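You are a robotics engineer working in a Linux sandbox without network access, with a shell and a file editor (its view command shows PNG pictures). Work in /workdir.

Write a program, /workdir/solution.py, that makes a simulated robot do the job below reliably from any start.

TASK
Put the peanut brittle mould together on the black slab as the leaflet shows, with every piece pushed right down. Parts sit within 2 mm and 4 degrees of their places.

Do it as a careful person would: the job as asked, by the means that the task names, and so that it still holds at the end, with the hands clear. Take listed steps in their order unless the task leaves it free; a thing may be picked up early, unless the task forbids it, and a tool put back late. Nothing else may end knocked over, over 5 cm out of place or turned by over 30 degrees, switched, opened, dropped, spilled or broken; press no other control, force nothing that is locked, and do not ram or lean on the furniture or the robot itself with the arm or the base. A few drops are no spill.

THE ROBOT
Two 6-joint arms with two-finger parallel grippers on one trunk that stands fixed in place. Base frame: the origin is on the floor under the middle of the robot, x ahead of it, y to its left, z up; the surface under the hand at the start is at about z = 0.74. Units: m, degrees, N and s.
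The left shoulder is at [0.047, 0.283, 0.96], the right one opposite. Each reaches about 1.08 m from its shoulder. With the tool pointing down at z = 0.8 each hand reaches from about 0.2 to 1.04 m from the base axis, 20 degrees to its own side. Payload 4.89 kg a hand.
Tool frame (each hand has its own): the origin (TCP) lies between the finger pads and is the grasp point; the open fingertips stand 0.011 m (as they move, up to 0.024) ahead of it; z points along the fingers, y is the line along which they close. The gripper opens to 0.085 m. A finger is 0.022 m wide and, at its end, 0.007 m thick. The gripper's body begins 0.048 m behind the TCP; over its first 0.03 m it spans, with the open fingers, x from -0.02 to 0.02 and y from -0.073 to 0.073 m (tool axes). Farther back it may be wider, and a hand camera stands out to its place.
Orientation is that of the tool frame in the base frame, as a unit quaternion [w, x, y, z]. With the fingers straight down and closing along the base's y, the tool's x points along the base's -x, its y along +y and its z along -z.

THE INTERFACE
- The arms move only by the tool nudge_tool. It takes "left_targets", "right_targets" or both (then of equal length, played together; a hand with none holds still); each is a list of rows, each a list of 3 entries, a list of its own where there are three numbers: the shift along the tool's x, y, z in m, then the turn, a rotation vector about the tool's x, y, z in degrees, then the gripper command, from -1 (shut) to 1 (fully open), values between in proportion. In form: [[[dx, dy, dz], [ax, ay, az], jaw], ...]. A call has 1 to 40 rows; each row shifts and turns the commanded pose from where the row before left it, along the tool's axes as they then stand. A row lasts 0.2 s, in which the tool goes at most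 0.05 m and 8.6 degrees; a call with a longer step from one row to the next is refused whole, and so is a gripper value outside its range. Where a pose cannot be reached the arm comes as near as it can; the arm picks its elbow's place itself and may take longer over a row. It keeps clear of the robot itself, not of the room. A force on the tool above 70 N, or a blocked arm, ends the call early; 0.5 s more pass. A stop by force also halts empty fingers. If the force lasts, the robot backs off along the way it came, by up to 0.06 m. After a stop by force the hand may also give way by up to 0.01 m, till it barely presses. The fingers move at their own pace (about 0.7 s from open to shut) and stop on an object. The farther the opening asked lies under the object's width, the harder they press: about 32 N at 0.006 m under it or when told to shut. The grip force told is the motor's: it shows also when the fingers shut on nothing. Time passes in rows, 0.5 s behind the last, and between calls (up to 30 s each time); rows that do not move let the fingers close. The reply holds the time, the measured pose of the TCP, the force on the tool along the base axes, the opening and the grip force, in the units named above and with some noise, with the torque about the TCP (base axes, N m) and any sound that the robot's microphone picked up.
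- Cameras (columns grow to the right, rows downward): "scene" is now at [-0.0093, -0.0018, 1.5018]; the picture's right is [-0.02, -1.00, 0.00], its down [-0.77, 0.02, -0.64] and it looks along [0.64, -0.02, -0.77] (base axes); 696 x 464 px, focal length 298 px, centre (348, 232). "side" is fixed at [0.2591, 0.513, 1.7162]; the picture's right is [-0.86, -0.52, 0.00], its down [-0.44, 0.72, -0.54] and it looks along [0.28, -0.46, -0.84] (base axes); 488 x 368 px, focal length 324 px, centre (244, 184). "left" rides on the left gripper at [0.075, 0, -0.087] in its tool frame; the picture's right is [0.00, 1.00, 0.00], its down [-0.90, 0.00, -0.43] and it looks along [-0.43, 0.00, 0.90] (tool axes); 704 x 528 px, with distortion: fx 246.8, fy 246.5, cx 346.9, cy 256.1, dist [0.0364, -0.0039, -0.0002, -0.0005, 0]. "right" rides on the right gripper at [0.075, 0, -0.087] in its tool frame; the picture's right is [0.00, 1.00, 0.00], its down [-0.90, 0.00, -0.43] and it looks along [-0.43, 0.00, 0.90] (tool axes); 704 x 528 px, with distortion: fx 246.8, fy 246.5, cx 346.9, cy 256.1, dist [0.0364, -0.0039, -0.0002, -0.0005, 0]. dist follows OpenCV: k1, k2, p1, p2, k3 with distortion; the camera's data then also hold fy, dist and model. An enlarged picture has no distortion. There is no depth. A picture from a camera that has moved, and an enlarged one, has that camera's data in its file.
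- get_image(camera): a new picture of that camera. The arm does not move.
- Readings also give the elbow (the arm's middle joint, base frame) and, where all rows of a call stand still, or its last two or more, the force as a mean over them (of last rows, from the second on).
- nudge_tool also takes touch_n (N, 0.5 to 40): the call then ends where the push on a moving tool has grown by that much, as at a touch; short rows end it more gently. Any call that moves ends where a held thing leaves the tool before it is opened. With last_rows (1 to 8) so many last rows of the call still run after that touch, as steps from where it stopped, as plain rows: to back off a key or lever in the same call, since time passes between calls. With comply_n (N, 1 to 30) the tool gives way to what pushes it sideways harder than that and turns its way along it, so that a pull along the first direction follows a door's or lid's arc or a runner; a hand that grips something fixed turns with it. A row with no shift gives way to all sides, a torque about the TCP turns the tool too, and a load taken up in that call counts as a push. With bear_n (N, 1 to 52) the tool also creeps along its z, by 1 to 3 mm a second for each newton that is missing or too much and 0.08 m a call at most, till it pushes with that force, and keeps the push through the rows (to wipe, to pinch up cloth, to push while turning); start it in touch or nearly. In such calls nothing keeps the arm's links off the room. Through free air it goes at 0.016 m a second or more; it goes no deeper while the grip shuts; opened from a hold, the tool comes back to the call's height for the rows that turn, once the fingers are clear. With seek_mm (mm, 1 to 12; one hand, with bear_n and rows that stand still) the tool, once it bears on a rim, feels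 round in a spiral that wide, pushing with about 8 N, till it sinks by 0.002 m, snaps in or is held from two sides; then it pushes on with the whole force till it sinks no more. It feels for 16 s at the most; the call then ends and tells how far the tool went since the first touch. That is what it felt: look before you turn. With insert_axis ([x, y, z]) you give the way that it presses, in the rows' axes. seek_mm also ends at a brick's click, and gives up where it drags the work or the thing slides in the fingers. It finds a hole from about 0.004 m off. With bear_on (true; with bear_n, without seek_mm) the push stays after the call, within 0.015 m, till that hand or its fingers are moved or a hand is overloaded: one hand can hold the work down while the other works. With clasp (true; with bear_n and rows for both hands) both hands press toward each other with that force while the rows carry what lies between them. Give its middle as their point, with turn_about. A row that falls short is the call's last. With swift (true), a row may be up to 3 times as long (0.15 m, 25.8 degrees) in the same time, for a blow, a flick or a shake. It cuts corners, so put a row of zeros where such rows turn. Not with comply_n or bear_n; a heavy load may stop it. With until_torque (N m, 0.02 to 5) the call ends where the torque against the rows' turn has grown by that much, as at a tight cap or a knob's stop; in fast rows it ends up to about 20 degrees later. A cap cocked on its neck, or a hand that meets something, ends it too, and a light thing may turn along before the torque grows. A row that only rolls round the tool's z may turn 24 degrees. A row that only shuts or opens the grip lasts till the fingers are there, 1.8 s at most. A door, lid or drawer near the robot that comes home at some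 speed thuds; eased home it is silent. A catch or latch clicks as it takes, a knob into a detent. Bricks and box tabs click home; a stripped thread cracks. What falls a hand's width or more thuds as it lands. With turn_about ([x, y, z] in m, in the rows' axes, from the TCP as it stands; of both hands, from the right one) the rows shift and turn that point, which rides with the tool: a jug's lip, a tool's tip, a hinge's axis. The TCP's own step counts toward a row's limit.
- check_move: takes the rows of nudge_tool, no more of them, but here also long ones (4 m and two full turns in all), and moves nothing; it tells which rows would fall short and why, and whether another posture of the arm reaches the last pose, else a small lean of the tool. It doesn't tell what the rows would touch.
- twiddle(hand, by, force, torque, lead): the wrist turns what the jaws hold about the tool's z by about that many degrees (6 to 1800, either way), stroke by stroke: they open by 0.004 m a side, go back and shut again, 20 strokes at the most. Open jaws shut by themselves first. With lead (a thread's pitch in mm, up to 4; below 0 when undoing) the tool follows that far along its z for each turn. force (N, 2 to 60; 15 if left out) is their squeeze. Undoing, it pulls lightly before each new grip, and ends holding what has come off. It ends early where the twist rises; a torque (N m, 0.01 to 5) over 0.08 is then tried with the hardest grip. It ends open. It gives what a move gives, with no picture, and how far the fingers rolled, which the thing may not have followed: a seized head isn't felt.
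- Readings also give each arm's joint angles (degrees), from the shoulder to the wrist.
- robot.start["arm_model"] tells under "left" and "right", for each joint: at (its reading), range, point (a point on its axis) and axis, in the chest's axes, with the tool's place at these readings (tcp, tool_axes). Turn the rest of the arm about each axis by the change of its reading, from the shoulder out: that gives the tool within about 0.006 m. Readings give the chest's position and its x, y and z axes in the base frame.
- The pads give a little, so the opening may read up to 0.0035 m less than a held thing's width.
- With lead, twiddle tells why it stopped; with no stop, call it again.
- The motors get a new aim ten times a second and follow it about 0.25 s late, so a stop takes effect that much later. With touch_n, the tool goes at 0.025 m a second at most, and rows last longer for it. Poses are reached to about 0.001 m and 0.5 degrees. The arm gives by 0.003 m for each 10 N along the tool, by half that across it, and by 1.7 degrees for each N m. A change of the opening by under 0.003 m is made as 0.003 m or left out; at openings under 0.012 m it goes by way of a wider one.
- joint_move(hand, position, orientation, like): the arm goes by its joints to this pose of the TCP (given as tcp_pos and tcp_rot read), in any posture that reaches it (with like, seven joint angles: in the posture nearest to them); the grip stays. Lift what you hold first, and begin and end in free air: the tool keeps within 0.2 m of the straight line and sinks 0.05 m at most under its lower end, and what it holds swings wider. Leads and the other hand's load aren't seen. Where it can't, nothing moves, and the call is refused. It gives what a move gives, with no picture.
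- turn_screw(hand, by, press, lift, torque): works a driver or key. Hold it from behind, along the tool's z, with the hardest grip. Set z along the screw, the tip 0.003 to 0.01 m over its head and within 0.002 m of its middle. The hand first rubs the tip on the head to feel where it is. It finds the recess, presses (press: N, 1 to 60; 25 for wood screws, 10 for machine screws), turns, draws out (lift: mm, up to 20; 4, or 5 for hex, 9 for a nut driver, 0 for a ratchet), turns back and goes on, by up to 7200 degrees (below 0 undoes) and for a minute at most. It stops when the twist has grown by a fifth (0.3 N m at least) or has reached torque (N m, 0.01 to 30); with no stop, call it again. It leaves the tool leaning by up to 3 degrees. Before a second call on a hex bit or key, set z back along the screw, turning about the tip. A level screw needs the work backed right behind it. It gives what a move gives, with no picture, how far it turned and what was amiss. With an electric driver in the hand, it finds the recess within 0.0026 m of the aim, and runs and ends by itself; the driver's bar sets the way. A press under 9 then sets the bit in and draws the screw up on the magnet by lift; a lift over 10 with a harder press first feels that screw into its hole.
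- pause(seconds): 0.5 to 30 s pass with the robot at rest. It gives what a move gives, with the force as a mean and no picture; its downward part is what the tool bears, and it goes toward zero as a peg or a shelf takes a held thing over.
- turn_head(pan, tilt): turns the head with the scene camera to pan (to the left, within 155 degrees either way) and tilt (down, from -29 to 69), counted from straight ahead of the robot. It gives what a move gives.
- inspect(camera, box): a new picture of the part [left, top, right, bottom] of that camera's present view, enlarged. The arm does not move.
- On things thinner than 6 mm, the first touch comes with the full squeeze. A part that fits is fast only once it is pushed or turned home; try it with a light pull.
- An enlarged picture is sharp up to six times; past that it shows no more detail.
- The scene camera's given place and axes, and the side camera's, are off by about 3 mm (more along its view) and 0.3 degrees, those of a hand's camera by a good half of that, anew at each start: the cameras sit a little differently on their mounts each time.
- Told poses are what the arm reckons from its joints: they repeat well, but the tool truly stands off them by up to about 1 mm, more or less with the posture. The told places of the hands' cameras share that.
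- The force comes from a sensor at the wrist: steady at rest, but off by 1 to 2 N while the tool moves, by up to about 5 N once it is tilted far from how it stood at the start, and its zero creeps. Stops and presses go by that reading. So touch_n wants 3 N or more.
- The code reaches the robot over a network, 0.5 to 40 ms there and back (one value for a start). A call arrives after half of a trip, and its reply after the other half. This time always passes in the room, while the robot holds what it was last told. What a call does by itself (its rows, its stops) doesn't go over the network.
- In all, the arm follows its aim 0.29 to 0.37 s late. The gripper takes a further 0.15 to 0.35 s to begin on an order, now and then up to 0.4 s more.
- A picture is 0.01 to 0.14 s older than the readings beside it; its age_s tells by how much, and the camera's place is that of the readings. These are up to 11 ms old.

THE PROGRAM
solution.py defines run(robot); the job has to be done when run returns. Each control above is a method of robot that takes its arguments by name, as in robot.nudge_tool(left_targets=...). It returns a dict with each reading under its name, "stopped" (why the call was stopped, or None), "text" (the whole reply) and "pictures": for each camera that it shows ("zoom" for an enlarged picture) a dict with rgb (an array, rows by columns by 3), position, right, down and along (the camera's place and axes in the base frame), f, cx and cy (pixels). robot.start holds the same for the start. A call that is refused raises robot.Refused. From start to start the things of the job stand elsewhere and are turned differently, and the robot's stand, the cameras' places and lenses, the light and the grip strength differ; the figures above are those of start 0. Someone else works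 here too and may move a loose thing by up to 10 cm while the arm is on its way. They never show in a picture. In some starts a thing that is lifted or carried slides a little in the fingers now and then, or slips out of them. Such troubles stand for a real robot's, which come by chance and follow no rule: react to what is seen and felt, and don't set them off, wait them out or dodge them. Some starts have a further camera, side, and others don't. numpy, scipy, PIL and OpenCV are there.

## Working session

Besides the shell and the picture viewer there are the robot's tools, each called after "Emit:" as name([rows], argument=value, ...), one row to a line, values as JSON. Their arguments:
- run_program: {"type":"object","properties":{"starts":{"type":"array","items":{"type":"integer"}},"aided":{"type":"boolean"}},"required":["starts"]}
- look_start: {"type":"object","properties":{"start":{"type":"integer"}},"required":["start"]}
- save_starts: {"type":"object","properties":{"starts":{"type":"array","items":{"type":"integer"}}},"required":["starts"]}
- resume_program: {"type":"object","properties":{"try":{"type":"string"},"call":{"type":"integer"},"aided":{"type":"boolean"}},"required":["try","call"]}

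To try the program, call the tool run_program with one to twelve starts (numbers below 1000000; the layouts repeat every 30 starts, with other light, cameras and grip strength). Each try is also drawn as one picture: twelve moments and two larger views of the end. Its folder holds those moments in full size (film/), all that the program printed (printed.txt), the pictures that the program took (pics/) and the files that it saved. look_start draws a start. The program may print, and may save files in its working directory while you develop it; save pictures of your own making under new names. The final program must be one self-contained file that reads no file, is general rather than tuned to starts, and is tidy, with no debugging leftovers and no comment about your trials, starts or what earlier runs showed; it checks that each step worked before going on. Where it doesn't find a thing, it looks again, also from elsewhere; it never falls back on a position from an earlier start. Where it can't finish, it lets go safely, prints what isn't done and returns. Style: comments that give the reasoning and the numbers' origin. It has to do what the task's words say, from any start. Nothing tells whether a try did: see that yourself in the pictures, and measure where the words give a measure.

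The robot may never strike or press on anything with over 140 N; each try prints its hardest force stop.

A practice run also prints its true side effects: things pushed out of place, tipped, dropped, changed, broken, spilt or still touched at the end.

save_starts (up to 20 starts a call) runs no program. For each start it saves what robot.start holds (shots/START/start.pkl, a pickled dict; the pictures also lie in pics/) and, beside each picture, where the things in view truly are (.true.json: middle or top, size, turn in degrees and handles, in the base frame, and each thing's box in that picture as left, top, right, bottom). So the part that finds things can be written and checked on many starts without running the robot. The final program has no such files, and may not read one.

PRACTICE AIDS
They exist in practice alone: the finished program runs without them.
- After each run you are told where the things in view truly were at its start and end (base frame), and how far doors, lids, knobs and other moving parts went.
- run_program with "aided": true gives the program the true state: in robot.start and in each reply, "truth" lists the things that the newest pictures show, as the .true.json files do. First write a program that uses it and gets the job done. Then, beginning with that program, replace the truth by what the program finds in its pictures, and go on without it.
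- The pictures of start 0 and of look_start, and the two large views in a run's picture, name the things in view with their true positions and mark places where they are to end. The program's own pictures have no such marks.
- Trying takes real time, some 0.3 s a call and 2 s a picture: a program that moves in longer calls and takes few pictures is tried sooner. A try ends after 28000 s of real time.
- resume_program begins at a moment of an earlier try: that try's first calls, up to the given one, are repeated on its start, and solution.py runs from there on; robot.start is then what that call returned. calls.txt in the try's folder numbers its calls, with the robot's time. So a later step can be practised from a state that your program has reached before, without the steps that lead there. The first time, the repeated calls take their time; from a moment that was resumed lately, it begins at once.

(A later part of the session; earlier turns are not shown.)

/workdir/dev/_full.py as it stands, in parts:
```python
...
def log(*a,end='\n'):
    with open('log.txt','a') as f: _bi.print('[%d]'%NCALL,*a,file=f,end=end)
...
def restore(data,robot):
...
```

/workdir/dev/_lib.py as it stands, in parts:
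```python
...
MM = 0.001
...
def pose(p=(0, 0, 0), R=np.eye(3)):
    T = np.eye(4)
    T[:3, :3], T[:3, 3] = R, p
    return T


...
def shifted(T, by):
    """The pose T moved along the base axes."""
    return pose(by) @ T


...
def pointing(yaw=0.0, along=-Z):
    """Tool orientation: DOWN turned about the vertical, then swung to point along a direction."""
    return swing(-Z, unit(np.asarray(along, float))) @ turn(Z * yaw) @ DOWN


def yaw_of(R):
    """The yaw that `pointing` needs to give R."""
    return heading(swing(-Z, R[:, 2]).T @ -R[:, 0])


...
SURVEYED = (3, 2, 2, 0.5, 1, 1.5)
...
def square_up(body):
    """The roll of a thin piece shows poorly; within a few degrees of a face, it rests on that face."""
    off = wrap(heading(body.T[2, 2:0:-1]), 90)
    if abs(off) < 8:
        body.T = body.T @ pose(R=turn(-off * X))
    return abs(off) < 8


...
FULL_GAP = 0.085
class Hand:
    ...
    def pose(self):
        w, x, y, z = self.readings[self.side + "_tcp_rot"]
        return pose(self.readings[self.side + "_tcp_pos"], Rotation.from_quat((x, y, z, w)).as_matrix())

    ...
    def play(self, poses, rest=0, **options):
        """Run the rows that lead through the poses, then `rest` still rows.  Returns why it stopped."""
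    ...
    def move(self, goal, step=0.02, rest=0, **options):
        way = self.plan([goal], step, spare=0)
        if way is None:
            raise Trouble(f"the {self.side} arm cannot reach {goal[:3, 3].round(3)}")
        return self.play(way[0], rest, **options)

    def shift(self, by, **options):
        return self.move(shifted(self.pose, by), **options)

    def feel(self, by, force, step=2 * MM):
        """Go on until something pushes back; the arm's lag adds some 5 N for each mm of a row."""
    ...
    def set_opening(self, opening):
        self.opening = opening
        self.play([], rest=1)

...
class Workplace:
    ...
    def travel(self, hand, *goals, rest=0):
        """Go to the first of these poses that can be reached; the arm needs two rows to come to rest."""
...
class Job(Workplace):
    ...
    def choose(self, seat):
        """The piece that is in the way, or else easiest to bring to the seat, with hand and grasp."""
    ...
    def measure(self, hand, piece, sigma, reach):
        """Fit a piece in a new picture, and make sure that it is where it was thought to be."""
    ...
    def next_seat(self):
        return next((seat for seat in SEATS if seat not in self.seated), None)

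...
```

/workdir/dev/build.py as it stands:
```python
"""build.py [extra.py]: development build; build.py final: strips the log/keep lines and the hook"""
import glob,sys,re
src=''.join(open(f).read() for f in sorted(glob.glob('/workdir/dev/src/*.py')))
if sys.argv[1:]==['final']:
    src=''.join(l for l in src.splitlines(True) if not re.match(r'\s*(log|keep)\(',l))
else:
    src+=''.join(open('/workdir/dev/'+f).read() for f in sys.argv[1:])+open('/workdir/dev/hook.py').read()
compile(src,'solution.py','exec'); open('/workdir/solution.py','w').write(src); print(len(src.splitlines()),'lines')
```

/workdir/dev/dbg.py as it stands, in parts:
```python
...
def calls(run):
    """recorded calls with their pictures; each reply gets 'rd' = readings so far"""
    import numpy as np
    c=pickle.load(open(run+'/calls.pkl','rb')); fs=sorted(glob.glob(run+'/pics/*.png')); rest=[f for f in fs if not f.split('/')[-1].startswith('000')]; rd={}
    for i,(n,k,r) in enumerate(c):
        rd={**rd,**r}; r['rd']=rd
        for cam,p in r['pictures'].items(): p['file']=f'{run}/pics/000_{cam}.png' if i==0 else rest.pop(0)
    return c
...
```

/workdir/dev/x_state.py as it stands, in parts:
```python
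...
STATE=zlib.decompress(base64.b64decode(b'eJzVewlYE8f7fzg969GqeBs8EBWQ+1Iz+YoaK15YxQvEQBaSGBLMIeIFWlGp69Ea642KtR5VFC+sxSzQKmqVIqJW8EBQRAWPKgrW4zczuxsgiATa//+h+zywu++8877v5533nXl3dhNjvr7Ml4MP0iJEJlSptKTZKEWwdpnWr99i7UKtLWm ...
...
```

```bash
cd /workdir/dev; for f in sum.sh en.sh embed.py x_state.py x_go.py x_one.py x_drop.py tr.py t10.py t16.py t19.py ed.py; do echo "=== $f"; cat $f; done
```

```text
=== sum.sh
#!/bin/bash
# sum.sh NNN : troubles and the last truth of each start of a run
cd /workdir; for d in runs/$1*; do echo "== $d $(grep -h real $d/log.txt | cut -d' ' -f2-) enters: $(awk '/landed/{if(n)printf "%d ",n;n=0}/ enter /{n++}END{print n}' $d/log.txt)"; grep -E "TROUB|Trace|Error" $d/log.txt | cut -c1-130 | head -${2:-12}; grep TRUE $d/log.txt | tail -1 | cut -d' ' -f5-; done
=== en.sh
#!/bin/bash
# en.sh RUN CALL ERR [COUNT]
cd /workdir; python3 dev/embed.py $1 $2; echo "ERR=$3; COUNT=${4:-1}" >> dev/x_state.py; python3 dev/build.py x_state.py x_err.py x_one.py >/dev/null
=== embed.py
"""embed.py RUN CALL -> x_state.py with STATE (job snapshot) and START (readings so far)"""
import sys,pickle,base64,os,zlib
run='/workdir/runs/'+sys.argv[1]; n=int(sys.argv[2]); rd={}
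for _,_,r in pickle.load(open(run+'/calls.pkl','rb'))[:n+1]: rd={**rd,**r,'pictures':{**r['pictures'],**rd.get('pictures',{})}}
st=pickle.load(open(run+'/snap.pkl','rb'))[n] if os.path.exists(run+'/snap.pkl') else b''
enc=lambda b:'zlib.decompress(base64.b64decode(%r))'%base64.b64encode(zlib.compress(b))
open('/workdir/dev/x_state.py','w').write('\nimport base64,zlib,pickle\nSTATE=%s\nSTART=pickle.loads(%s)\n'%(enc(st),enc(pickle.dumps(rd))))
=== x_state.py

import base64,zlib,pickle
STATE=zlib.decompress(base64.b64decode(b'eJzVewlYE8f7fzg969GqeBs8EBWQ+1Iz+YoaK15YxQvEQBaSGBLMIeIFWlGp69Ea642KtR5VFC+sxSzQKmqVIqJW8EBQRAWPKgrW4zczuxsgiATa//+h+zywu++8877v5533nXl3dhNjvr7Ml4MP0iJEJlSptKTZKEWwdpnWr99i7UKtLWmhVAQr1FqxRazWj2yqJIQiiTxMhZuaqNSKiAhCpB1LmquJuWrtlJ1mHI5aEk4Eqby5Xi5eDk7NZUSoOkgdEhEUoYC06Y4Ork6ebnZceHZzcrbjOjk4unu6BFayKRVqzObo6GTHtWfOkIu5cWZYI5USlTooVKEMISA7bPJAMl0wlzvDE04I5dwqLO7OiMfJFTO5sZLUCuVsDcPh6E6r8aRPrF2hEDGhDAoTRnhzUaurJ00PUwpVEawRsIGmShUSuZorlIfJCITY3tkDW+/s5IBxw2snJ08HiMrL3QHq8/RyQOqc3R28GHWELFgRyRjk4Y5xubogJ7i4uUIepSRMXN2l7q5unli0l7MXOns5u3tW5aN9ihF5sH7EfF6YHbqY5a7hVhfsMtzJhWUy9KuLF253Ytjc9KpZz0IVzGAy/nVmWQw96+bCNNRwLU028K2LI/Kgqys9+tCzbp4OEJmXF/rv6YHIkMWV1cY6Fhrp5Epb5OzujOMLnhkuLtah4gplMkUkV8hVa5RyrjBYoVFz1WKCq1YoZH1V3HlcRSiU5OTqSA+uIzwHNg8REyo1Fw6LRC1RyJk4RtgxF3S4O3I1zSWciyFMd6Kb6H+BdrgPE/FVCSw1MLC5GOYgN0Iot+OqJTI0ss6ozRVmW2BzlJEqrkrBDRUqvblQM7JZLFSKsEo118ORO1ZLWtI5qhXwV025CI9LZMuqeaoN1NoKQO65Y15T2gQLwM18zat31h8E4LlV2undbbcRVbhhaNHc44PHZD/f91ZAsRfgGT2vCKiZNIUg2ximLu5KFYXiQwCuuOBDQBXSFwTZokqK0syJJ/0ex3Y/KaCOzbsrSGw3X0DF0xSCbG2QrFoBOH5c9eho2E5Gc5Wg0go4zEG2rZG1WFPqIMb+VLcY+oLtIeAHLqMt5k+xYS78VbTpqd40GoKsksu05UfVKdJFFXkCcPXFieE7L6QJQNnBn7ZP2jKEID+rltO0Q+/tF6WXexwXgORzvoEXQ54LQOneKVFDbkRXY2f9TyU83/f3A9lKvbcF4OnrzBsdlg/QDw1Btq2R5HRf1u/g503o2KynwJGumsq0YUtZx+uHQktT4AAbZjUagmuey6aOKmOVf3wMPq+Z3lgZn8dYxB8xlb6oHIQxnZgmHMIXLwn4k0qYC14oMwgtqiQ+bX1OZ/eCx119BFTWWdDuc4sUAXjpZPNwbs57gmxVPX1pfprdvlIvePJzr4StkZvhCFcmMuLF7GzQ69nZCwI1Vwox5KveXIOPgNZVT3vaPXpnjCQxdIK0UCs1ajFqRSu0uVwYTmhJNC3ICa5KJgyGyR9CyNVKZjALe2bdn/m/OBhlq8bdGSSaJgDFX56a4QYWEqS5SjKP4dIHyHlmOMAuOpgJ0ixKGKkVpPrTOQLrAGSbL4dsHqpQoLiJCJpHy3iQ2A6FCVSAFHqMJjTQQLEb2TJMqVDMIURcpVAi04o9MHM+M6RVzMKT0VhC7IUZLuNoHyYA3y8fYNryy1MCsPVAUziQUYR4EMxG2hrxYF+OeAjmL4Yqfc/uFYCHaLDfvfyk9vuQ48WJEQ3Unlqp3aQu7TKFPIwrksyRiAglq71gDp54a9eeWZGHRk0AxOvQKLypDXuDtBfiScP0n2uvy/NNCbmIGwlXWb1mJhSptewMZqA5DQna86xyBqrm9VC9ZtN6a+68XQedXi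W866OZTVYjMH+mEiuU6houZ3PwN5xTvWpX/zGX/2P192hlAiqN5ob9EWHMlfqqH8qof8AuPMXKw9zftvxoJPpU1ur/r+g/MgE2TH1d2VaH+oMDURCe/3+mvomMEIbKCDWruDRi1/XmQ2YLwEk01w1PEIDHT7cdsW/lzyrORZEOwx2cY+IDZJWlrwmwfUXPcamGbtfP78/wuR2ruDmaWbnBCliD6iPuFgIbKQB/spiKmWWO0a3PQ/3Cs36xZe9bA7vUpbt4Wlfonb56nzPeNlBPL0ACKpO2tIb6y6is8SsRgDMIcNmvBuprTHE11RNk0whJCHx0INCTMtlMqAwPCleICBl+bjZHpSG+MhXSC3lqD+zskQK+yw3DOsefbZrOZymLUOXVQ98LrvpKWDQRbBWSSrCczAWuLlInpzLUgE/VHET1wkIUU0XC+BiGOrtNFerHtRH5LJW+gCWMRQSq7/S1Els/6kOtmgngmN3g+BIqSQCyrb+fcHqwe/2aL3QiBlz5VSgAeUnTJ/N+cheAG5itLd1cIBju+dT1ugDchtWd3e55cNDDA94cuFHMNOcg6akCcO0253Ky1VSD5iJEnFIgANdTrkyLXQ6r3LNtXc0fjSIhSHPhXIm+HqzhXQH1rIqVVJoYTZFbYbF+NGvB0uO36qoHqzXX0RuwzdTHm1mqng/wmQcFLJzPrsL9mQq4Si1qqZLBtMIo4+gDFoLwcURr4J1fBpb4X80SgO2Wr7QjVEsIshl6fA6qWjFTNSpmqqoZemrl4yRjDw2CtZKlVvqX0MCsQNU/SjTxShyTrZiE51sbKuVPSaRzij8tk7lg8hz2wmE6gRCvatz5Jf7eMLOoj2dW0uG4HX0nTBRQ2XTU1q+Z+qaZ6W1ONhSe9JvzhclwqcktcirfsdaBbr7z+3fe/TLmCaibw7K+2NffEU7ic81G3AwU0c35/TKifjzeQkDl2KLlpJ9BcyFOVtg7Z33H/pscdTCRe3mlPi59A+FtrzWpQNWkAod/7zcjvkszGOGlb3zeB3xXr6SqozfFNlMfb2apejF16K4MV/HeKtkk3l+LNw79ifcMCPEBw/zRJ2x1g/iG2zFGG6TRkAPruSNGP5QKY2hRqRJGFLMzU7lvSG87FMICBFYhcAJi1lsqH9UkET/oNxIMe/xJVyACKoUJHuoa+6TvgFT8c0u7MVvaXImcq4QynFy5tliyWCgX9dOSS5AcbBFXIdcL5YaI0for4gZHcYUqbrgmRIzOkfBPqJpFiAZhzhBFeDiUAtkiFCqCK4fiZRJCxQqC6qBxMomcsEOdQ4VKiAM9ocEbvaIwhVpbw0hXx0ZoZFcDI70aoY01RtvtP2Cki0cjNLJl1Y1nLdmhtp1nw6hwr45l8cexRAhVKtRHjYwJl+jlcW2xlcw7Ka5QCTsrFeFcYagaFv2oDanr91GsEhWGi1rgNKOCpboI6iS0ZHfDoIDZRc+Djcnhhla6eP4XrHRyb4xWdqJXG5VaIoOxBp/ZVDCcuJEStVjra19zkmiM+VfDyMa4JNSIBtfGGA01XOneCF1Zw0in/4KRLo3QyBoTqUdjDMoaqeP2n7DSuTFa2RE/jdQy29eA0CjDwTCzvP4LRqISpdGlv6GRhgXKSFzGEjIR7IfiBANgRdSvsDRU1SgrNkMjDcP/X/RHjZm3URaHNSYEp/+ClS6N0UoN8+ZDzCHNR0KBlV8Zii3Eln7oiwMRoZW2M+FwxE3ETckmCo06Er248TUhLaClEjnqauGDryq/UDTXwIdDtKHjy/E18TXzNfe18LUk8LsVsoNcEx4R5RAUolASDuEamVoiVCqFUfCBNUhJhCjkKrVSE6LWrtOSFphTSzaRi2iWdVpfTqzWxyRYu1w7AQo38bWM1UptTNCnkiJ1VASBepmGemrjVtAMZqTJYO3YsWNHfYAH/ufLUWuD43wcR96d1y5R0CN1M3q3c8OFT9/78/GmE386v0fsY7+Ti/z5LJ8WdiPNZIpIrbQP1Ce1hf+QMdL+8KKqNc7wHsqn5RCp+MzuQ0MK/h8zPrVaez5ByzcXw/ionwJaICeAESyiz21m86u15xN8rMASv+5RfVKFr9kyVsnaz3WvPcSHEoFw1dGHTfNzwbUz4a4xyU9A8a2yPoEDjoHS/kUdI7nZenpQwUlrjtUFsK6N8sNnSXlA8Sz2/MS0MiAYaHVo8YgCILNe1sej9DYgOhVMsUp+AY407+GdfaUADFknXuOZf01P/2m12WgZpwhEBIxalkRdB4PtcjYXdfsL0F7CLyuMhcD56PGMyismns/VpFGnQnptiDj6FLAtddABQ6dY+qFzeyYiPnL9uYuoPeH8AKvJwXwwNWFlZEUwn7o4PTXRzrE/6Du975EPH54yEFACfgqCua+5HkJMev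DdFNiV6nlE17Oluzc1QYtFg1XdFgqRl4JHH1P97OFNicqHlyEV2bRK6sD+Lh1b6a6D0707/DQGmrIz2f+nAvf+lC1tCqWsaP0w+VAlxFpchU3WBMPcjyDkcIFBX5DRb2HJJlFBePdHK+2FktBSFSKUCZUwC7HpPk3DMmfl/u13D8CpYYIWTTVy+jPlpvovuj7hAzN9sHec4XuuyZAtheB5yMVA33PXQdSUvW6XBj2nncm8UzJO0kD5LpMUiwmAxfZ23/Ns6BtmWESKSGNNitRt7zzwVglgBFLtu52/D37IY0zCs62Rktie9j5dHxe4d6YYyRSWZBKqFfDl9Bto0jRkLrzTJOINdngXBe8iTJi2UHQnz8K4IBKJ6pMusdDrt023svnKYlcCuD37m9X3/lJQtB39KcY1+kinkdHvzElLpVAkEcILC2EY/m6VfSFPminDgrXSVVD2mDamY1JNfc2Wo5VBQzZXK2SioHCFRv5Jy6qFfu67h21LFvpRCcDr9p6bJZRT+vmN1K48iiubO2+33VHwutuiTe9hyOftnfz3wOIJVH5a055rfdpQnP30sPrsSLwU/X4wZZ3B36+D/ZwXj3Pcd7MEPHs5auoyzxPURyPeIPTJ5nCpgktTXfFazfAe5p33v4WGlTa79P5Hj0CwpPiMqHzOB93JPHOr8yu9qG67N9+FdGpVi8mYb9145wjXR5d4x3av3jQz3gaM/jLDev/cD7yvpw0aIIi8pPsDpH1Aud3T2vXPIxmjjcpZ0jxE+OkoQFE4EGWuaahr5aIpdYGkj62aLa1+UYJrFgtA3PYVjAZUd6IfG4QpJRFGO+dYz1ltH0AwJe3J1AG3+4OiOxm9Fr1UgY7fdpXHz9pGrfwq849dt/qDL18mv0QTVfxrbljLiD94nI1Zyq5bfKjtS+P8EH/K99yvYltn6Fx/SeoK5VEx7bIrLtqsM3ZCYyYOMUfaHtpVvfKRdkJQkpi6R9oZXmBPSLsgEkfatWoPKRfeGVY70p5IglFrOawwYJnRKpW2z5ouPhKn0OfMaXxMjvHnTzjZHVJa4WJB6mG0eNy9nrWIlFdf8bQ4IysR6fA6xFddwhO2vFuszINViFijXFaQS7HVxtouG3IW6pIAb9edpSGfZ+vpvunPrsduocDUcxVPNh7JpV5ZBm0c3f4VWPX5Z8c7Z90B5Y63zZx9blLD3pQ+TvV6Cbo7zZPvHJAPhqc8P/Nl3xw9/faKqynugYVgZKyb7rfvcqj9MydO6LuDrkKko+sBoLY4fLr/gsYl6TBIu/Z26rdPKhfiOugUQ9fPXuw926+O+Mcri/SrTwOolrAXJi/1Q4n44U5OF2rhGGrUnPCjJXbJg1kPvWfoF2k+cKLUrLz4RqvBrOd8ho7Lhfwppc8zdON/ef0La8jGW+uWx057ZmTCSqeZoC8LmOJDOh3dRTMvx6VCeNeQ0uKVbcCa9LJ80Mdy8XqflTnUr2WI0JDSgi0lWKMbXFoMishckX27BAidJzn23+dD8X+4o2u1tSGlBduTWdIBI5kOgGjkv/9GbbGH/hIUVxUfKS2ka+sRy7/nT5bb+wLKTrZ6yBroC7I/9ThzSx7Fx1l/FEjmbFiOYrh5YOgsm7Rh1LWA98rlK+wAZxgy3Rucv7z//puzPGrPEtAO9du0aLQKygEx9tY9XsqMKymkG+ph8NCRfd8ig3KGLnwQ7t+DMtE9m/nOJpe3dEnAkg6Dx1GOHVLiZ/n3AHEnm2O+RLtfzv497RXv65d5Q1pbjwaaUdOf/NwvV7f0Om/luWmvdFetbuNSImviQVmfreONSj5p/KcNRjG3G5vbsjw+EuzwmQ+Or15Gd92Hqgnp/nogtrEY5n0XTjcmcTMyXW9MoyY98movsNEAztoB6rxDvalom9xHHEjv+Vnfge8gEnP55A93o0t4nI59inYsdwAddL1cfG00VNmcTX6Ll1zleT1p0+IelLfji5y+t5w3Gl0foI0a/Fmc1AoZftQEfY9irlQowjHRSDSsVEM99Ie0hcBQ+6etq+Sbj8uGe8aNn1HTBdOFz57x5simn7GEZUZXdw3FG/g6Q6ITPKwFzzNgyP/v4WVxVpWwTEtUfqEd+I/BW3T//ejwHaW1gjdr/0Nc9qrkOsCX/Ivg8cbW3VOA3uG6zJzTGPBC0hz/NgltDA5ViKKq/vxYJRZGEFrpV6ZQy1hTXAeTJhONdtFr19xu/B5+1BinnFz07DbYM1y0ZtwVXnH0kOSD1oVAGH8V0allsSaYb1qvze+nxf6osxcde2I9PhkcOrXksEXAjzp+fGnMuPFXdLZfv8fzWZP3W7lxrx8Y92hkEU4oJehnUTDPLfG36HhnAoMy/Egd4oMV/zjTqhU/Bj8T/vOTTjI1fmZLeXh4couD08Hw+c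1N0cwVMntrvNR+B2/Quh0tu927BwKiMZ1K9UnCfBct2kc6BQ/X2cxZGxj35hJlt/7r7g+tBToApN2H2e/QPfz7A8a+atvMfi2vG4ddGmCKzIT1FAZb9dcAtSKdVW+k59tfWsQ9toIS3p0RHgYtbPuZ4ouUkgSd61QvccK1eyC9CNOpjK8vYr4ZfX3TvVOiebv6HDyd/M2fYBxIL+MWL+Q9lp2hdpYn8Gzf0Eg5Ezoca1FfpBrSQqZQqNA3ix/HRw979d+DQJb6je0h/7A30MK+a0/3Kz//P+qvR6dcnIlg6vqUE97ex+6BwnnTRtt+Gwy4D8wDLC7lgp0DW1t2bF0KNna+tabFF2nUmMKQjDl+Q0DpE8W2bq1LqdPvR1xFfOV/SBSm3sXGI5YGIoPpHbj/pQV5mJZ14eMdOE2wkLRUEUI1IaK36dE1zIFahx27xRz/EK++3hga3zOxY3AwmOXZ7iT0CiyTRk2aalah23jvys0HC+6DiX97IToYrFmRgvgO5MxL+GFcts7C9a127tRkoPYGN7vEZfM4600qjnIqdF7fX8fj7yMrmFV2tIHeCPMw7RWg6cV6Q7ocxYdJrfBX1Tvqyae6JG3GSOrkmYWhyNrwQBD1yuxXXliCZO3WjHzQrtsiRKdGXxh6BPGZJZ96OSRxC08zwr99QUAycMvcu+7w71t4t17N3jXK7Ffd5gQ66sFdh4rXDUX9fKrL6g2J1tVRm3560Ct/kVffgS/5cfXi59DkNuXr7t5Xy4EJP91xzfAs3uFXzs5hcHq3H7slD9Kp8AHLMd9B//fPFs18oLMq4ERVrD0POL2jVzZRZum8n/xmeWLKA96Y8FfYBfK1uypeNNQF7l3PD+z5tm11F5jV6oJ99R74cTI3PrJyW7bzEcERX+DV6ssmmfK7vBtUDHcDRD0pLvAspFPbcjwx36NDIPpAdDbPt6vziUHgW2reN/uGX5Ld1Z36ziLIY3m2zu5RBUYtjpVMbTDqia97W2cqDAbe/NMDX/0nqPUd/Am2+72TbMOpP8JMkv+C5hc/ObvMZkO27mqHvPIBWYVgcJQpolMxK+4NQnzdpTGKw3mpuknvc3af5iWDCRvlB795l6pb167pyog12Tz/IHptz+s5Yn6D3fBuRqeM++sM3GBRqxvO1Hvwo10z/0ybNJtaUfTIoxRau5B0P7R3T5Hu0I8tyU6aArDh0V+ITg2QlmG+hA5/xj/ZvkJntcl9V9k3yeCr7QU+v6Wv1nnM3/GT454i3qw3rzFqZfQZ75cNRe3Xo5P9lrTO1VFb1op6fr1R733d5iXaus7f3+/gjNLp1EvLA/PdOZd4Zrnjj/eAIe/RU5UE6WB7MM33TcD6u+2fZOvc2ox99v7wbyByfotZiU8v6kaIVj4Ie5nNC854h1Gfatm24YkuOT/jwsU7n1VH3eRfRN3snvMaVLXuEewN5bl+RW0yl4Z1sb/MW+TwXckCiDolNVYE6eDV7y6Yb9gFs9k/36B4Fdd+6uTnlAo6DnEftWjgZV35kMvTO5+hdN9uoiN8To/T+Q1GPbNt0xdzZ3etjrrpv4j66oIxHZCVG+xT2pZ9Nxak9vk+YYwoi3c6GVh1h6hvxF5tDenUxfljMd+Xp5uJvaiDuu+7dUnMnpgM8nc+j3MksnSZLYue3N9+kBd1n0a9m3x0u8Goe7/bWWjj1aE66mb/IuryFz+n4bEJ2rxetBaAX1/0zH/X9wovW7vn7UNuIViwqLUO0qm0xycwX7v9T+20Rfm8Lqfv+HhmHwBnB4/Mzu51RbfQ7+mM9Af5uujObzDqkLlrDjQYdXzSjFP27fSoNWQTlUY5h4hSaX3NyaYRSiJCqIT13QqymUyoUgepCEKOfUCvaUY9Gh6X7fKU/FIIchZcey1xuEwt/Lp90/PwyQrbM994OWzly1a4bCWL5ayqvz18p9kP2xTdBNXsoafrnmYcDnRFsEIdIsafnsCnOiJUoSSMfiwVLJ0xpgIOTu+kPQtaP5pMXQPp7cqKZoLxGfsCZLGFoChzy8zCq5PBi9zs9uWQz3YNJ3yDVQhosdpr4unEg2C75rrLF09mUpvSPJ8L2oZQe855XC+DfGfS7y4rdHpk5KaTw/8BBfxr5Q=='))
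START=pickle.loads(zlib.decompress(base64.b64decode(b'eJzVWXl4FEUWn4SEM7LiIiIgtsdqAuS+RaxxozQSQUWJAYHYmak54sz00N1DDhcMfiKi7UnjKiLIIZJVsyBGQZGe4AEI8oVDIXKYTaJECQsRExU8tqqruyeZCWZm3N1v7D+Snqr36vfuqlddGbMkLs2gPHOleLEPL7BuNzRLk8UYAZYJkpiYmpSTRgl2J+THUnaBsjE8xbgoyxjKVIZezJSpnGItaIan2FKXJPbGpEW8RBsfL9yNnk/EOAe0CEWCyV3kZnlpphRPg893vJlbeGExDY40eDp+vuJXGrRdUvvey4NehJ2oOVYg1LcXT9rXVvUTLWsv4DSRmJbvJSNQvFBhK+XsvFBkYTkTVFjlryzKQ4P96cpDy03kBYoDCBDLzfaoxNWb7jixYOQmWn6z4l909eD7aXk5GYHinxRii91lhVyRlXFLNKip4b/ZaF2pIls5hneryLRBfcRBylwJa3cJyFZWByT6e8eq8nszK8mLxkEbZz5MJDYWXqO+FPBEdO91RBso9leWhY5itpRIvlHYUjLvx8M0+PTMWzev/LiWBu2vv7pi6gvjoHgBZ7fa/Mzf/A/zth+ya2jw9o78mbtNbTQ4ua6wfFz9A13INfvLq9qqzh13PKZbmwanvt9TP2ThaN01UBxE+AIcoNkdbH4eP0v1EeRpFcrnAfCQZnjdFRIZQQ4m1F1d8FnOw9Mmtmvg3fvgIjIZ4ATjDapExvHTyIvPCZMuVaeUEN79CW2c2qq+3GBRnTCArOvzAjgwLKvxxIg8Wq77CAy+KHYLDb5LvebrsgO/QHGgyQZ5gUIesAt21kXoCXmiDxf8e/NVq5aVLkUeJvRMGRFWIdeCXifXXiCe9i3iT9d1OoAOIulskDFTbsY1BiW6g3jdqBtjgqioDsVYgfMINjyLS0WMi3FCSeyPKoYLUryDKUbJb4IugVOd2XRl3Zf33rgIRdnjt30x1jydBi23vDMrE8yFYgxvr1Cp9ADZqboDrCbBDMVe5UypRHsLSI6ggoRlyzeI/S0si+PGXVRB1jhePRiHCQLAgNm3Qg8S0JYoxlk5lp0DzRTH2B2SLVkhblBd2kkspRhNhrZUhWCvEu030eDZhaOj4255hwbLXuuLHFkObekoG4k0tox8gy1ToW9BkPkfraPB19jZP3/3m+hfIoozb40PE93rQ4/qCd3BuqyU2T7Hboacht44Rym850ff8+Nh7DUa2BZjL5w9n+5hoTcpRSP696P3ZPm+EO1LpYxDt7oWivJTWgXzQ67FC71y2leBuljdoiNHh4w8bMVWZPRO4R0KspasQeh8AW9jOSHA5FoOfqDk1FXnh+/O5L8bvpmA0XItoUb8eGDS/lDh/6rCH9c2nhZuPfXBC2uD1N6rSf1/1b6bAhgefE/Z1gP868k4CHf+z+D7OCBjcUBBAz7pXn2w/7jZNNiEa93Nq2hw4tSLbyQOLNCAP8eRjsId7FDjA9S1b3tyRnwHqXFef7Pr9f208n+wBtwfV1aqmGU4sx5xR7GypTQ4pOnUom5zKraeh/rGs2R+76uPJg/vCbtl+ghknWt1m6vW9oMnGxAt7yGSBsDvxceaO1pp8CFWuP19P/iAEhcID8W+brtJ8HDoaKDswxUs61Te+urHC3GIy+N0lycVmVgOJjk9DsHOcBxTLolxRRw0sS4ebeUmQVosibEKpST2cZkJyWK0xS6Q8qKKpYXSFCk+Pyq/1wLJtkCMNQvlbohZoi050qJHyGwvMep6afLkyRN/RY/yJ98gSMWL8oZe+XOHp2FZE7Ab2PkxHx4EfV8bMd08tg1IaFqMVQ5Pku0h20KMZlvUGetpxH12XskWYXEhINY7DRLzRpxozBpFuGPMuNU4P/MS+Ihp5pFWsP2dTY/3Pl0g1+/5/s6mlw+r0Azem36DW6P+qapt36Rio6yuJivcURbU2dy/SwkdMdpUhn7NyVUiCv0qR79mUOS0EstYlTYIrI0ZikPRI8by6HQE/Tx1fjH6DV8+K2FXpVx9qGjObSMtIOa4GH/ygh+CtN9NjzmOn6taCTZ+w9dcfO6UrKVzUPYbULO2fHtCizy3buO09s1L5UPz+fFSR7McnP1uGzmkZNKZZjDpzBN3Clf/HSweGlMwMLFF4ba9Shu5KM1e2HoeknGq9ZwGP+utwRVk5S6PpnGw1uuIn/HktvYG8Jfe85fkPXZAfr8dDwQbfarr9ejTfgdlvbHuPY/sO9YKmLSpKaOq8mTjmi+2DlwWbPRp1FrAq6vp1nPVd7FetdKNqNZza5a14F+uOvXcbEY9WTeIsQQxftsl19wZu3oVODb70Seav2VlFVnW4r9L6MQ6WTN0oJM+x5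jtDHrRPfUK2eQ8YgzuToN21Kz8HX3GvdAE2ky7Z+bvOAjKC9dlfhJ0mUh2rY7aEjslPEeVbl0xLPloK1AXkS++bOeXYE2wjtKoibmGyepqke8odcPx4C7MHHw9+gV+38ysbAYP77yrdt2ab+WN93+7/vb7oozBOcr66fGS0R2nQMHc6reKH6gCIdUjkhOrwYON259799kWufHrJW/EzQ62Hm1Ge8CQCS/Je688/OO8kmbgiV7ad/hyXz164DmtAmFHuSo71yOrfz3aSloUj0fsx3DOImJkfCI4h+0YzZDm2Xu5csCZQBvT6/3vFgq0qXuM2sg8fNtxuc6FOm2OcVmh1vl7oUapvigdvfdurzo6w+Ab1XG0F9i1mTdXdlrh9kp1dPaFnUa7R4MN2ih5gUhKN75T0e8ntDsb/XjXRQTw5pjrl7fKG2iw74pnp7x3fVZo0x9fCkfvf5+hweEN99x9w6tZNKhXyAaR6Ub65pxTGQdpcOzEiLwxL1egg5ZzxtnX6lvU6QN4dS8NPjtm2Pv2JdP8pr/Cg4WNNDi4Zf/0BQuRmz8alBHzzUQRKRnDlNn1O5gA69Ly6U5SyrU23JYso8GpjXV/e6jmaE93MF2me+AG2rTc/bQ2qtMBo3o5pyxu1DrfUeqtU6f7n968A1UCRctF5IFiL8Hklvys825ya8GndTRY0btDGs8/CMV+Ass6ijrfUskBt1RyZzH0Ud8VrioPUUKTUhv12Rd6bHUoxUomRhkMSkAOVE/Yxiv8EY2F1SShjNP3qC/qwRpxKTE6BZbcStaJ4PwqmeoTUU8uufvk2rB+0UvXTrmLlveRwA1tWn60X/Qxwz60+IYP0j6+G3V4n3+V+sNLTyWR6S92PXNdwvYKWj5yU92fq0aloN6prNf4IzPNZLohYXv52poBtHwgHndxCX7TTUq+Iu4DS4aOej5lK8rlq3K9J06eRRrO8mkYYFhfgCrLrN+VMGv58H4ozk+ezftlxjMhpVYP3LI2LXc/rY3qy/SA7QvaEivRUEurErsavt2Y5Z+HlDt7WHKfzyp6Oun521Uyo/8XkaAlQzsY/rSTEsKnHUPIX4NKnkaqiMnK4YBSbuARucPBllIMhTpYF8UUsx6BEmyQwpXkWp6qQOzk/pmpJCJ77arI6kcYJ8SAvi8MTQf7j3OvRqW/Vm2t5QZ8/eBeo38z8Oc4RC4baHmLGrDyZ9qlfhKG+P2SIjOlpIdqJmzb7DCYckN2CEZKDYcpMxzxwmLKCoMpIzcMprRwDJGZESrTZeqHVcruojgUVakZVLwSazbEkSCJD+LIUmKUYl16mFEmGz4ImqnicgqhOD0mG/5fihH5+6B5rEJpYp1OtAoiQ8d4SLnQ8g475LWFEBwKV4fdBcdgZgvDUcqRGf/QgaysIAUImZESgUKO8BMyNwJlxLkScv4HhEhmBGrmL2R6dgQKGYeF5CmexUSSOCR1jEJgYziz8lVVoLJTqMmBoZTVVZf53eviZnge8whYGKddX4+KV6SEqN92WZFiHGLmWCfFWATIKewYLqFbXe28oi6eQbsV7+HQBOuCKJLSknJD2KPVCpWWlBJWWQu5VI/0j1lUMchuH0nx4C9les4fQcrUrEiU8lJypuIFuwOlAgd5HkU7VWoXbFJ+YmANi8TyECBkJG5zAdGQEYnREGDKrAg0ZYCQqX8EIdMjUEi8G4XebaDdKOQtLKBkZ0di+AckaeYfQsq0SJRyqNLdn2dfCVAhIsPBP4dzI1FI3JuE3L5ipnC66/SQEz+gwciJxDqIzJETzrVGyDb0N4f/mXCC0thAhxlJiBNGMZUmbIitRmpSdshK+csXkSdrfyH9i8d/0YgB+1ZEHuIDymlqJEqJTxvh3KJmh17e0sK5pkwL45I3ID4i0fKepP8ABRFTzQ==')))
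=== x_go.py

def run(robot):
    job=restore(STATE,robot); job.readings.update(robot.start)
    trouble=job.assemble(); job.withdraw(); print(trouble)
=== x_one.py

def run(robot):
    job=restore(STATE,robot); job.readings.update(robot.start)
    try:
        for _ in range(COUNT): job.install(job.next_seat())
    except Trouble as t: log('TROUBLE',t)
=== x_drop.py

# ---- test only: let go of each piece once, somewhere on its way
_tv=Workplace.travel
_dropped=set()
def _travel(s,hand,*goals,rest=0):
    seat=s.next_seat()
    if not hasattr(_travel,'rng'): _travel.rng=np.random.default_rng(int(s.slab.centre[0]*1e4)+globals().get('SEED',0))
    if hand.held and seat not in _dropped and SEATS.index(seat) in globals().get('DROP',range(11)):
        _dropped.add(seat)
        way=hand.plan([goals[0]]) and s.route(hand,goals[0])
        if way:
            k=int(_travel.rng.uniform(0,1)*len(way)); way=way+[way[-1]]*4
            steps=[inverse(A)@B for A,B in zip([hand.pose]+way,way)]
            jaw=2*(hand.gap+0.006)/FULL_GAP-1
            rows=[[S[:3,3].tolist(),turn_of(S[:3,:3]).tolist(),jaw if i>=k-2 else -1] for i,S in enumerate(steps)][:k+4][:40]
            log('   DROP at row',k,'of',len(way)-4)
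            piece,hand.held=hand.held,None
            hand.note(s.robot.nudge_tool(**{hand.side+'_targets':rows})); hand.set_opening(0)
            piece.T=hand.pose@hand.grip
            T=s.robot.calls[-1][2].get('truth',[])
            log('   FELL',*[(t['centre'],t['tilt'],t['yaw']) for t in T if t['name'].endswith(piece.shape.name) and (t['tilt']%180>5 or abs(t['centre'][2]-.764)>.003 and abs(t['centre'][2]-.772)>.001)])
            raise Trouble('dropped on purpose',piece.centre)
    return _tv(s,hand,*goals,rest=rest)
Workplace.travel=_travel
=== tr.py
"""tr.py RUN a b : truth of the mould per call (aided runs)"""
import pickle,sys,numpy as np
c=pickle.load(open('/workdir/runs/%s/calls.pkl'%sys.argv[1],'rb')); last=None
slab=next(t for _,_,r in c for t in r.get('truth',[]) if t['name']=='stone slab'); s=np.array(slab['centre'])
for i in range(int(sys.argv[2]),min(int(sys.argv[3])+1,len(c))):
    n,k,r=c[i]; out=[]
    for t in r.get('truth',[]):
        d=np.array(t['centre'])-s
        if t['name'].split()[-1] in('rail','wall','divider') and abs(d[0])<.12 and abs(d[1])<.17:
            out.append('%s(%d,%d) t%d %d-%d|'%(t['name'][0],round(d[0]*1e3),round(d[1]*1e3),t['tilt'],*[round(z*1e3)-758 for z in t['foot_top_z']]))
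    out=' '.join(sorted(out))
    if out!=last: print(i,n,r.get('time_s'),out)
    last=out
=== t10.py
from dbg import *; L=lib(); from _lib import *
run,side,a,b=sys.argv[1:5]
c=pickle.load(open(f'/workdir/runs/{run}/calls.pkl','rb'))
for i in range(int(a),int(b)+1):
    n,k,r=c[i]
    if side+'_tcp_pos' not in r: print(i,n); continue
    w,x,y,z=r[side+'_tcp_rot']; R=Rotation.from_quat((x,y,z,w)).as_matrix()
    print(i,r['time_s'],len(k.get(side+'_targets',[])),k.get('touch_n'),(np.array(r[side+'_tcp_pos'])*1000).round(1),'F',(R.T@r[side+'_wrist_force']).round(1),'T',(R.T@r[side+'_torque']).round(2),r[side+'_finger_gap'],r[side+'_grasp_force'],(r['stopped'] or '')[:150],[l for l in r['text'].splitlines() if 'sound' in l or 'heard' in l])
=== t16.py
"""restore a job snapshot offline: from t16 import *; job=get(run,call)"""
from dbg import *
import subprocess,importlib
src=''.join(open(f).read() for f in sorted(glob.glob('/workdir/dev/src/*.py')))+open('/workdir/dev/hook.py').read()
open('/workdir/dev/_full.py','w').write(src)
import _full as L
from _full import *
L.log=lambda *a,**k:print(*a,**k)
def get(run,call):
    return restore(pickle.load(open(f'/workdir/runs/{run}/snap.pkl','rb'))[call],None)
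=== t19.py
"""t19.py RUN CALL.. : repeat stored surveys; every piece found with its distance to the truth (aided runs)"""
from dbg import *; L=lib(); from _lib import *
L.log=lambda *a,**k:None
run='/workdir/runs/'+sys.argv[1]; C=pickle.load(open(run+'/calls.pkl','rb')); ims=[]
for tag,make,st,n in kept(L,run):
    if tag=='survey' and (str(n) in sys.argv[2:] or len(sys.argv)==2):
        vs=make(); known=[body(L,d) for d in [st['slab'],*st['boards'],*st['seated'].values()]]
        T=[t for i in range(n-5,n+1) for t in C[i][2].get('truth',[])]
        t0=time.time(); found=find_pieces(vs,[RAIL,WALL,LONG,SHORT],known); print(n,'%.1fs'%(time.time()-t0))
        for b in found:
            e=min([np.linalg.norm(b.centre-t['centre'])*1000 for t in T if t['name'].endswith(b.shape.name)] or [-1])
            print('  %5.1f'%b.merit,show(L,b),'err %.1f'%e)
        ims+=[overlay(L,v,found,others=known+found) for v in vs[:2]]
save(ims[:4],2)
=== ed.py
def sub(f,a,b,n=1):
    s=open('/workdir/dev/src/'+f).read(); assert s.count(a)>=1,(f,a); open('/workdir/dev/src/'+f,'w').write(s.replace(a,b,n))
def between(f,a,b,new):
    """replace from the start of a up to (not including) b"""
    s=open('/workdir/dev/src/'+f).read(); i=s.index(a); j=s.index(b,i); open('/workdir/dev/src/'+f,'w').write(s[:i]+new+s[j:])
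```

```bash
cd /workdir; cp -r dev/src dev/src_bak_ctx10; grep -nE "^\[4[2-5][0-9]\]" runs/043_start33/log.txt | cut -c1-220 | head -30; cd dev; python3 t10.py 043_start33 right 430 442 | cut -c1-200; python3 t10.py 043_start33 left 430 442 | cut -c1-200
```

```text
194:[420]    measure [420] long divider  [514.4  -4.7 741.1] yaw -178.51 pitch -0.21 roll  89.55 moved [ 0.3 -1.6  0.4] [0.66 0.56 0.95]
195:[422]    measure [422] long divider  [514.4  -4.5 740.8] yaw -178.53 pitch -0.43 roll  89.59 moved [ 0.  -0.3  0.2] [0.62 0.6  0.95]
196:[424]    touched, short by -3.5
197:[426]    shut 0.0 [-0.0461 -0.0004  0.0266]
198:[426] TROUBLE the fingers did not get the long divider
199:[435]    found long divider  [515.4  -8.5 742.3] yaw    1.34 pitch  0.03 roll -89.14 16.5
200:[435] choose right long divider  [515.4  -8.5 742.3] yaw    1.34 pitch  0.03 roll -89.14 cost 49.4 hold [ 46. -25.   0.] [ 0.    1.   -0.02] 0.044
201:[437]    measure [437] long divider  [511.8  -6.8 741.1] yaw    1.37 pitch -0.29 roll -89.09 moved [-3.5  1.3  1.8] [0.73 0.62 0.95]
202:[439]    measure [439] long divider  [512.2  -7.2 741.1] yaw    1.37 pitch -0.45 roll -89.15 moved [ 0.4 -0.  -0.4] [0.72 0.67 0.95]
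203:[441]    touched, short by -3.5
204:[443]    shut 0.0 [-0.046   0.0013  0.0263]
205:[443] TROUBLE the fingers did not get the long divider
206:[452]    found long divider  [516.2 -11.8 742.8] yaw    0.17 pitch  0.06 roll -89.52 17.4
207:[452] choose right long divider  [516.2 -11.8 742.8] yaw    0.17 pitch  0.06 roll -89.52 cost 54.5 hold [-56. -25.   0.] [ 0.    1.   -0.01] 0.044
208:[454]    measure [454] long divider  [515.9 -11.2 741.4] yaw    0.16 pitch  0.20 roll -89.48 moved [-0.4  1.4  0.5] [0.69 0.58 0.95]
209:[456]    measure [456] long divider  [516.1 -10.8 740.7] yaw    0.14 pitch  0.46 roll -89.51 moved [0.3 0.7 0.4] [0.61 0.61 0.95]
210:[458]    touched, short by -2.7
430 955.9 15 None [ 519.3   66.5 1052.3] F [ 0.3 -0.2  0.2] T [-0.02 -0.05  0.03] 0.0851 0.0  []
431 inspect
432 958.5 9 None [ 496.2  -61.9 1061.1] F [0.1 0.4 0.7] T [ 0.04 -0.02  0.01] 0.0851 0.1  []
433 inspect
434 961.0 9 None [ 616.8  -18.2 1032.1] F [-0.6 -0.2 -0.5] T [-0.03  0.07 -0.01] 0.0851 0.0  []
435 inspect
436 972.6 28 None [561.5  -7.6 887.9] F [ 0.5  0.1 -0.1] T [ 0.03 -0.04  0.01] 0.0851 0.1  []
437 inspect
438 975.6 11 None [558.2  -5.3 801.3] F [-0.1 -0.   0. ] T [ 0.01  0.03 -0.  ] 0.0445 0.0  []
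439 inspect
440 977.6 2 5 [558.4  -5.6 770.6] F [ 0.2 -0.2 -0.2] T [-0.01 -0.01  0.01] 0.0445 0.1  []
441 980.3 14 4 [557.8  -5.9 762.4] F [ 0.3  0.  -0.5] T [ 0.03 -0.02  0.01] 0.0445 0.2 stopped in row 11 (right hand): the force on the tool changed by as much as was asked; the commanded pose now lie
442 981.2 1 None [557.8  -5.6 763.6] F [-0.   0.2 -0.1] T [0.04 0.03 0.01] 0.0445 0.1  []
430 955.9 0 None [ 420.4  491.5 1069.4] F [-0.1  0.1 -0.1] T [ 0.02 -0.01  0.03] 0.0851 0.0  []
431 inspect
432 958.5 0 None [ 420.4  491.5 1069.4] F [0.4 0.1 0.1] T [ 0.01 -0.08  0.03] 0.0851 0.1  []
433 inspect
434 961.0 0 None [ 420.4  491.5 1069.4] F [ 0.3 -0.2 -0.3] T [-0.03 -0.05  0.02] 0.0851 0.1  []
435 inspect
436 972.6 0 None [ 420.4  491.5 1069.4] F [ 0.7 -0.1 -0.5] T [-0.01 -0.12  0.02] 0.0851 0.0  []
437 inspect
438 975.6 0 None [ 420.4  491.5 1069.4] F [ 0.5 -0.1 -0.7] T [-0.01 -0.09  0.01] 0.0851 0.1  []
439 inspect
440 977.6 0 5 [ 420.4  491.5 1069.4] F [ 0.5 -0.2 -0.4] T [-0.03 -0.09  0.02] 0.0851 0.2  []
441 980.3 0 4 [ 420.4  491.5 1069.4] F [ 0.3 -0.1 -0.5] T [-0.01 -0.06  0.02] 0.0851 0.0 stopped in row 11 (right hand): the force on the tool changed by as much as was asked; the commanded pose now l
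442 981.2 0 None [ 420.4  491.5 1069.4] F [ 0.2 -0.3 -0.4] T [-0.04 -0.05  0.02] 0.0851 0.1  []
```

```bash
cd /workdir/dev; cat > x_flat.py <<'EOF'

def run(robot):
    job=restore(STATE,robot); job.readings.update(robot.start)
    hand,piece,hold,opening=job.choose(job.next_seat())
    def tz():
        T=robot.calls[-1][2].get('truth',[])
        t=min((t for t in T if t['name'].endswith(piece.shape.name)),key=lambda t:np.linalg.norm(np.array(t['centre'])-piece.centre),default=None)
        return t and (t['centre'],t['foot_top_z'],t['tilt'])
    def say(tag): log('  ',tag,'z %.1f'%(hand.pose[2,3]*1e3),'gap %.1f'%(hand.gap*1e3),'grip',hand.readings[hand.side+'_grasp_force'],'F',hand.readings[hand.side+'_wrist_force'],tz())
    for name,opening,back,to,bear in VARIANTS:
        log('VARIANT',name,opening,back,to,bear)
        hand.opening=FULL_GAP
        job.travel(hand,piece.T@hold@pose(-0.12*Z),rest=2)
        job.measure(hand,piece,SURVEYED,8*MM)
        hand.opening=opening*MM
        hand.move(piece.T@hold@pose(-0.035*Z),rest=3)
        job.measure(hand,piece,(1,1,0.5,0.3,0.3,0.5),3*MM)
        square_up(piece)
        T=piece.T@hold; T=pose(T[:3,3],pointing(yaw_of(T[:3,:3])))
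        hand.move(T@pose(-0.008*Z),touch_n=5)
        hand.feel(-0.018*Z,4,MM); say('touch')
        if back: hand.shift(back*MM*Z,rest=2); say('back')
        for k in to:
            hand.opening=k*MM
            if bear: hand.play([],rest=6,bear_n=bear)
            else: hand.play([],rest=1)
            say('shut to %d'%k)
        low=hand.pose
        if hand.gap>0.02:
            hand.shift(0.03*Z,step=0.012,rest=3); say('lifted')
            robot.pause(seconds=2); say('waited')
            hand.move(shifted(low,2*MM*Z),step=0.012)
        hand.set_opening(0.04); hand.shift(0.04*Z)
EOF
python3 embed.py 043_start33 435; cat >> x_state.py <<'EOF'
VARIANTS=[('A',44,0,(26,),0),('B',44,1,(26,),0),('C',36,0,(26,),0),('D',36,0,(26,),10),('E',36,0,(0,),15),('F',36,-2,(0,),0),('G',36,0,(27,23,0),0),('H',36,0,(0,),0)]
EOF
python3 build.py x_state.py x_flat.py
```

```text
1966 lines
```

Emit:
resume_program(try="043_start33", call=435, aided=true)

```text
start 33: the program ran to its end; ended at 1117 s after 88 calls; force stops 1, the hardest at 70 N; side effects: none; picture: runs/044_start33/film.png
truly, at the start (base frame, m): stone slab middle [0.744, 0.13, 0.759], turned -85.0 degrees; grooved rail middle [0.665, 0.538, 0.761], turned -25.0 degrees; grooved rail middle [0.744, 0.432, 0.764], turned -178.0 degrees; long divider middle [0.746, 0.384, 0.764], turned 2.0 degrees; long divider middle [0.747, 0.34, 0.764], turned 2.0 degrees; end wall middle [0.749, -0.354, 0.762], turned -100.0 degrees; end wall middle [0.665, -0.387, 0.754], turned 135.0 degrees; short divider middle [0.725, -0.075, 0.764], turned 0.0 degrees; short divider middle [0.725, -0.114, 0.764], turned 0.0 degrees; short divider middle [0.725, -0.153, 0.764], turned 0.0 degrees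; short divider middle [0.725, -0.192, 0.764], turned 0.0 degrees; short divider middle [0.725, -0.231, 0.764], turned 0.0 degrees; divider board middle [0.725, -0.195, 0.75], turned -90.0 degrees; rail board middle [0.745, 0.414, 0.75], turned -88.0 degrees
truly, at the end (base frame, m): stone slab middle [0.744, 0.13, 0.759], turned -85.0 degrees; grooved rail middle [0.672, 0.123, 0.772], turned 95.0 degrees; grooved rail middle [0.817, 0.137, 0.772], turned -85.0 degrees; long divider middle [0.766, 0.132, 0.772], turned -85.0 degrees; long divider middle [0.519, -0.068, 0.741], turned 8.0 degrees; end wall middle [0.735, 0.238, 0.772], turned -174.0 degrees; end wall middle [0.754, 0.023, 0.772], turned -175.0 degrees; short divider middle [0.725, -0.075, 0.764], turned 0.0 degrees; short divider middle [0.725, -0.114, 0.764], turned 0.0 degrees; short divider middle [0.725, -0.153, 0.764], turned 0.0 degrees; short divider middle [0.725, -0.192, 0.764], turned 0.0 degrees; short divider middle [0.725, -0.231, 0.764], turned 0.0 degrees; divider board middle [0.725, -0.195, 0.75], turned -90.0 degrees
```

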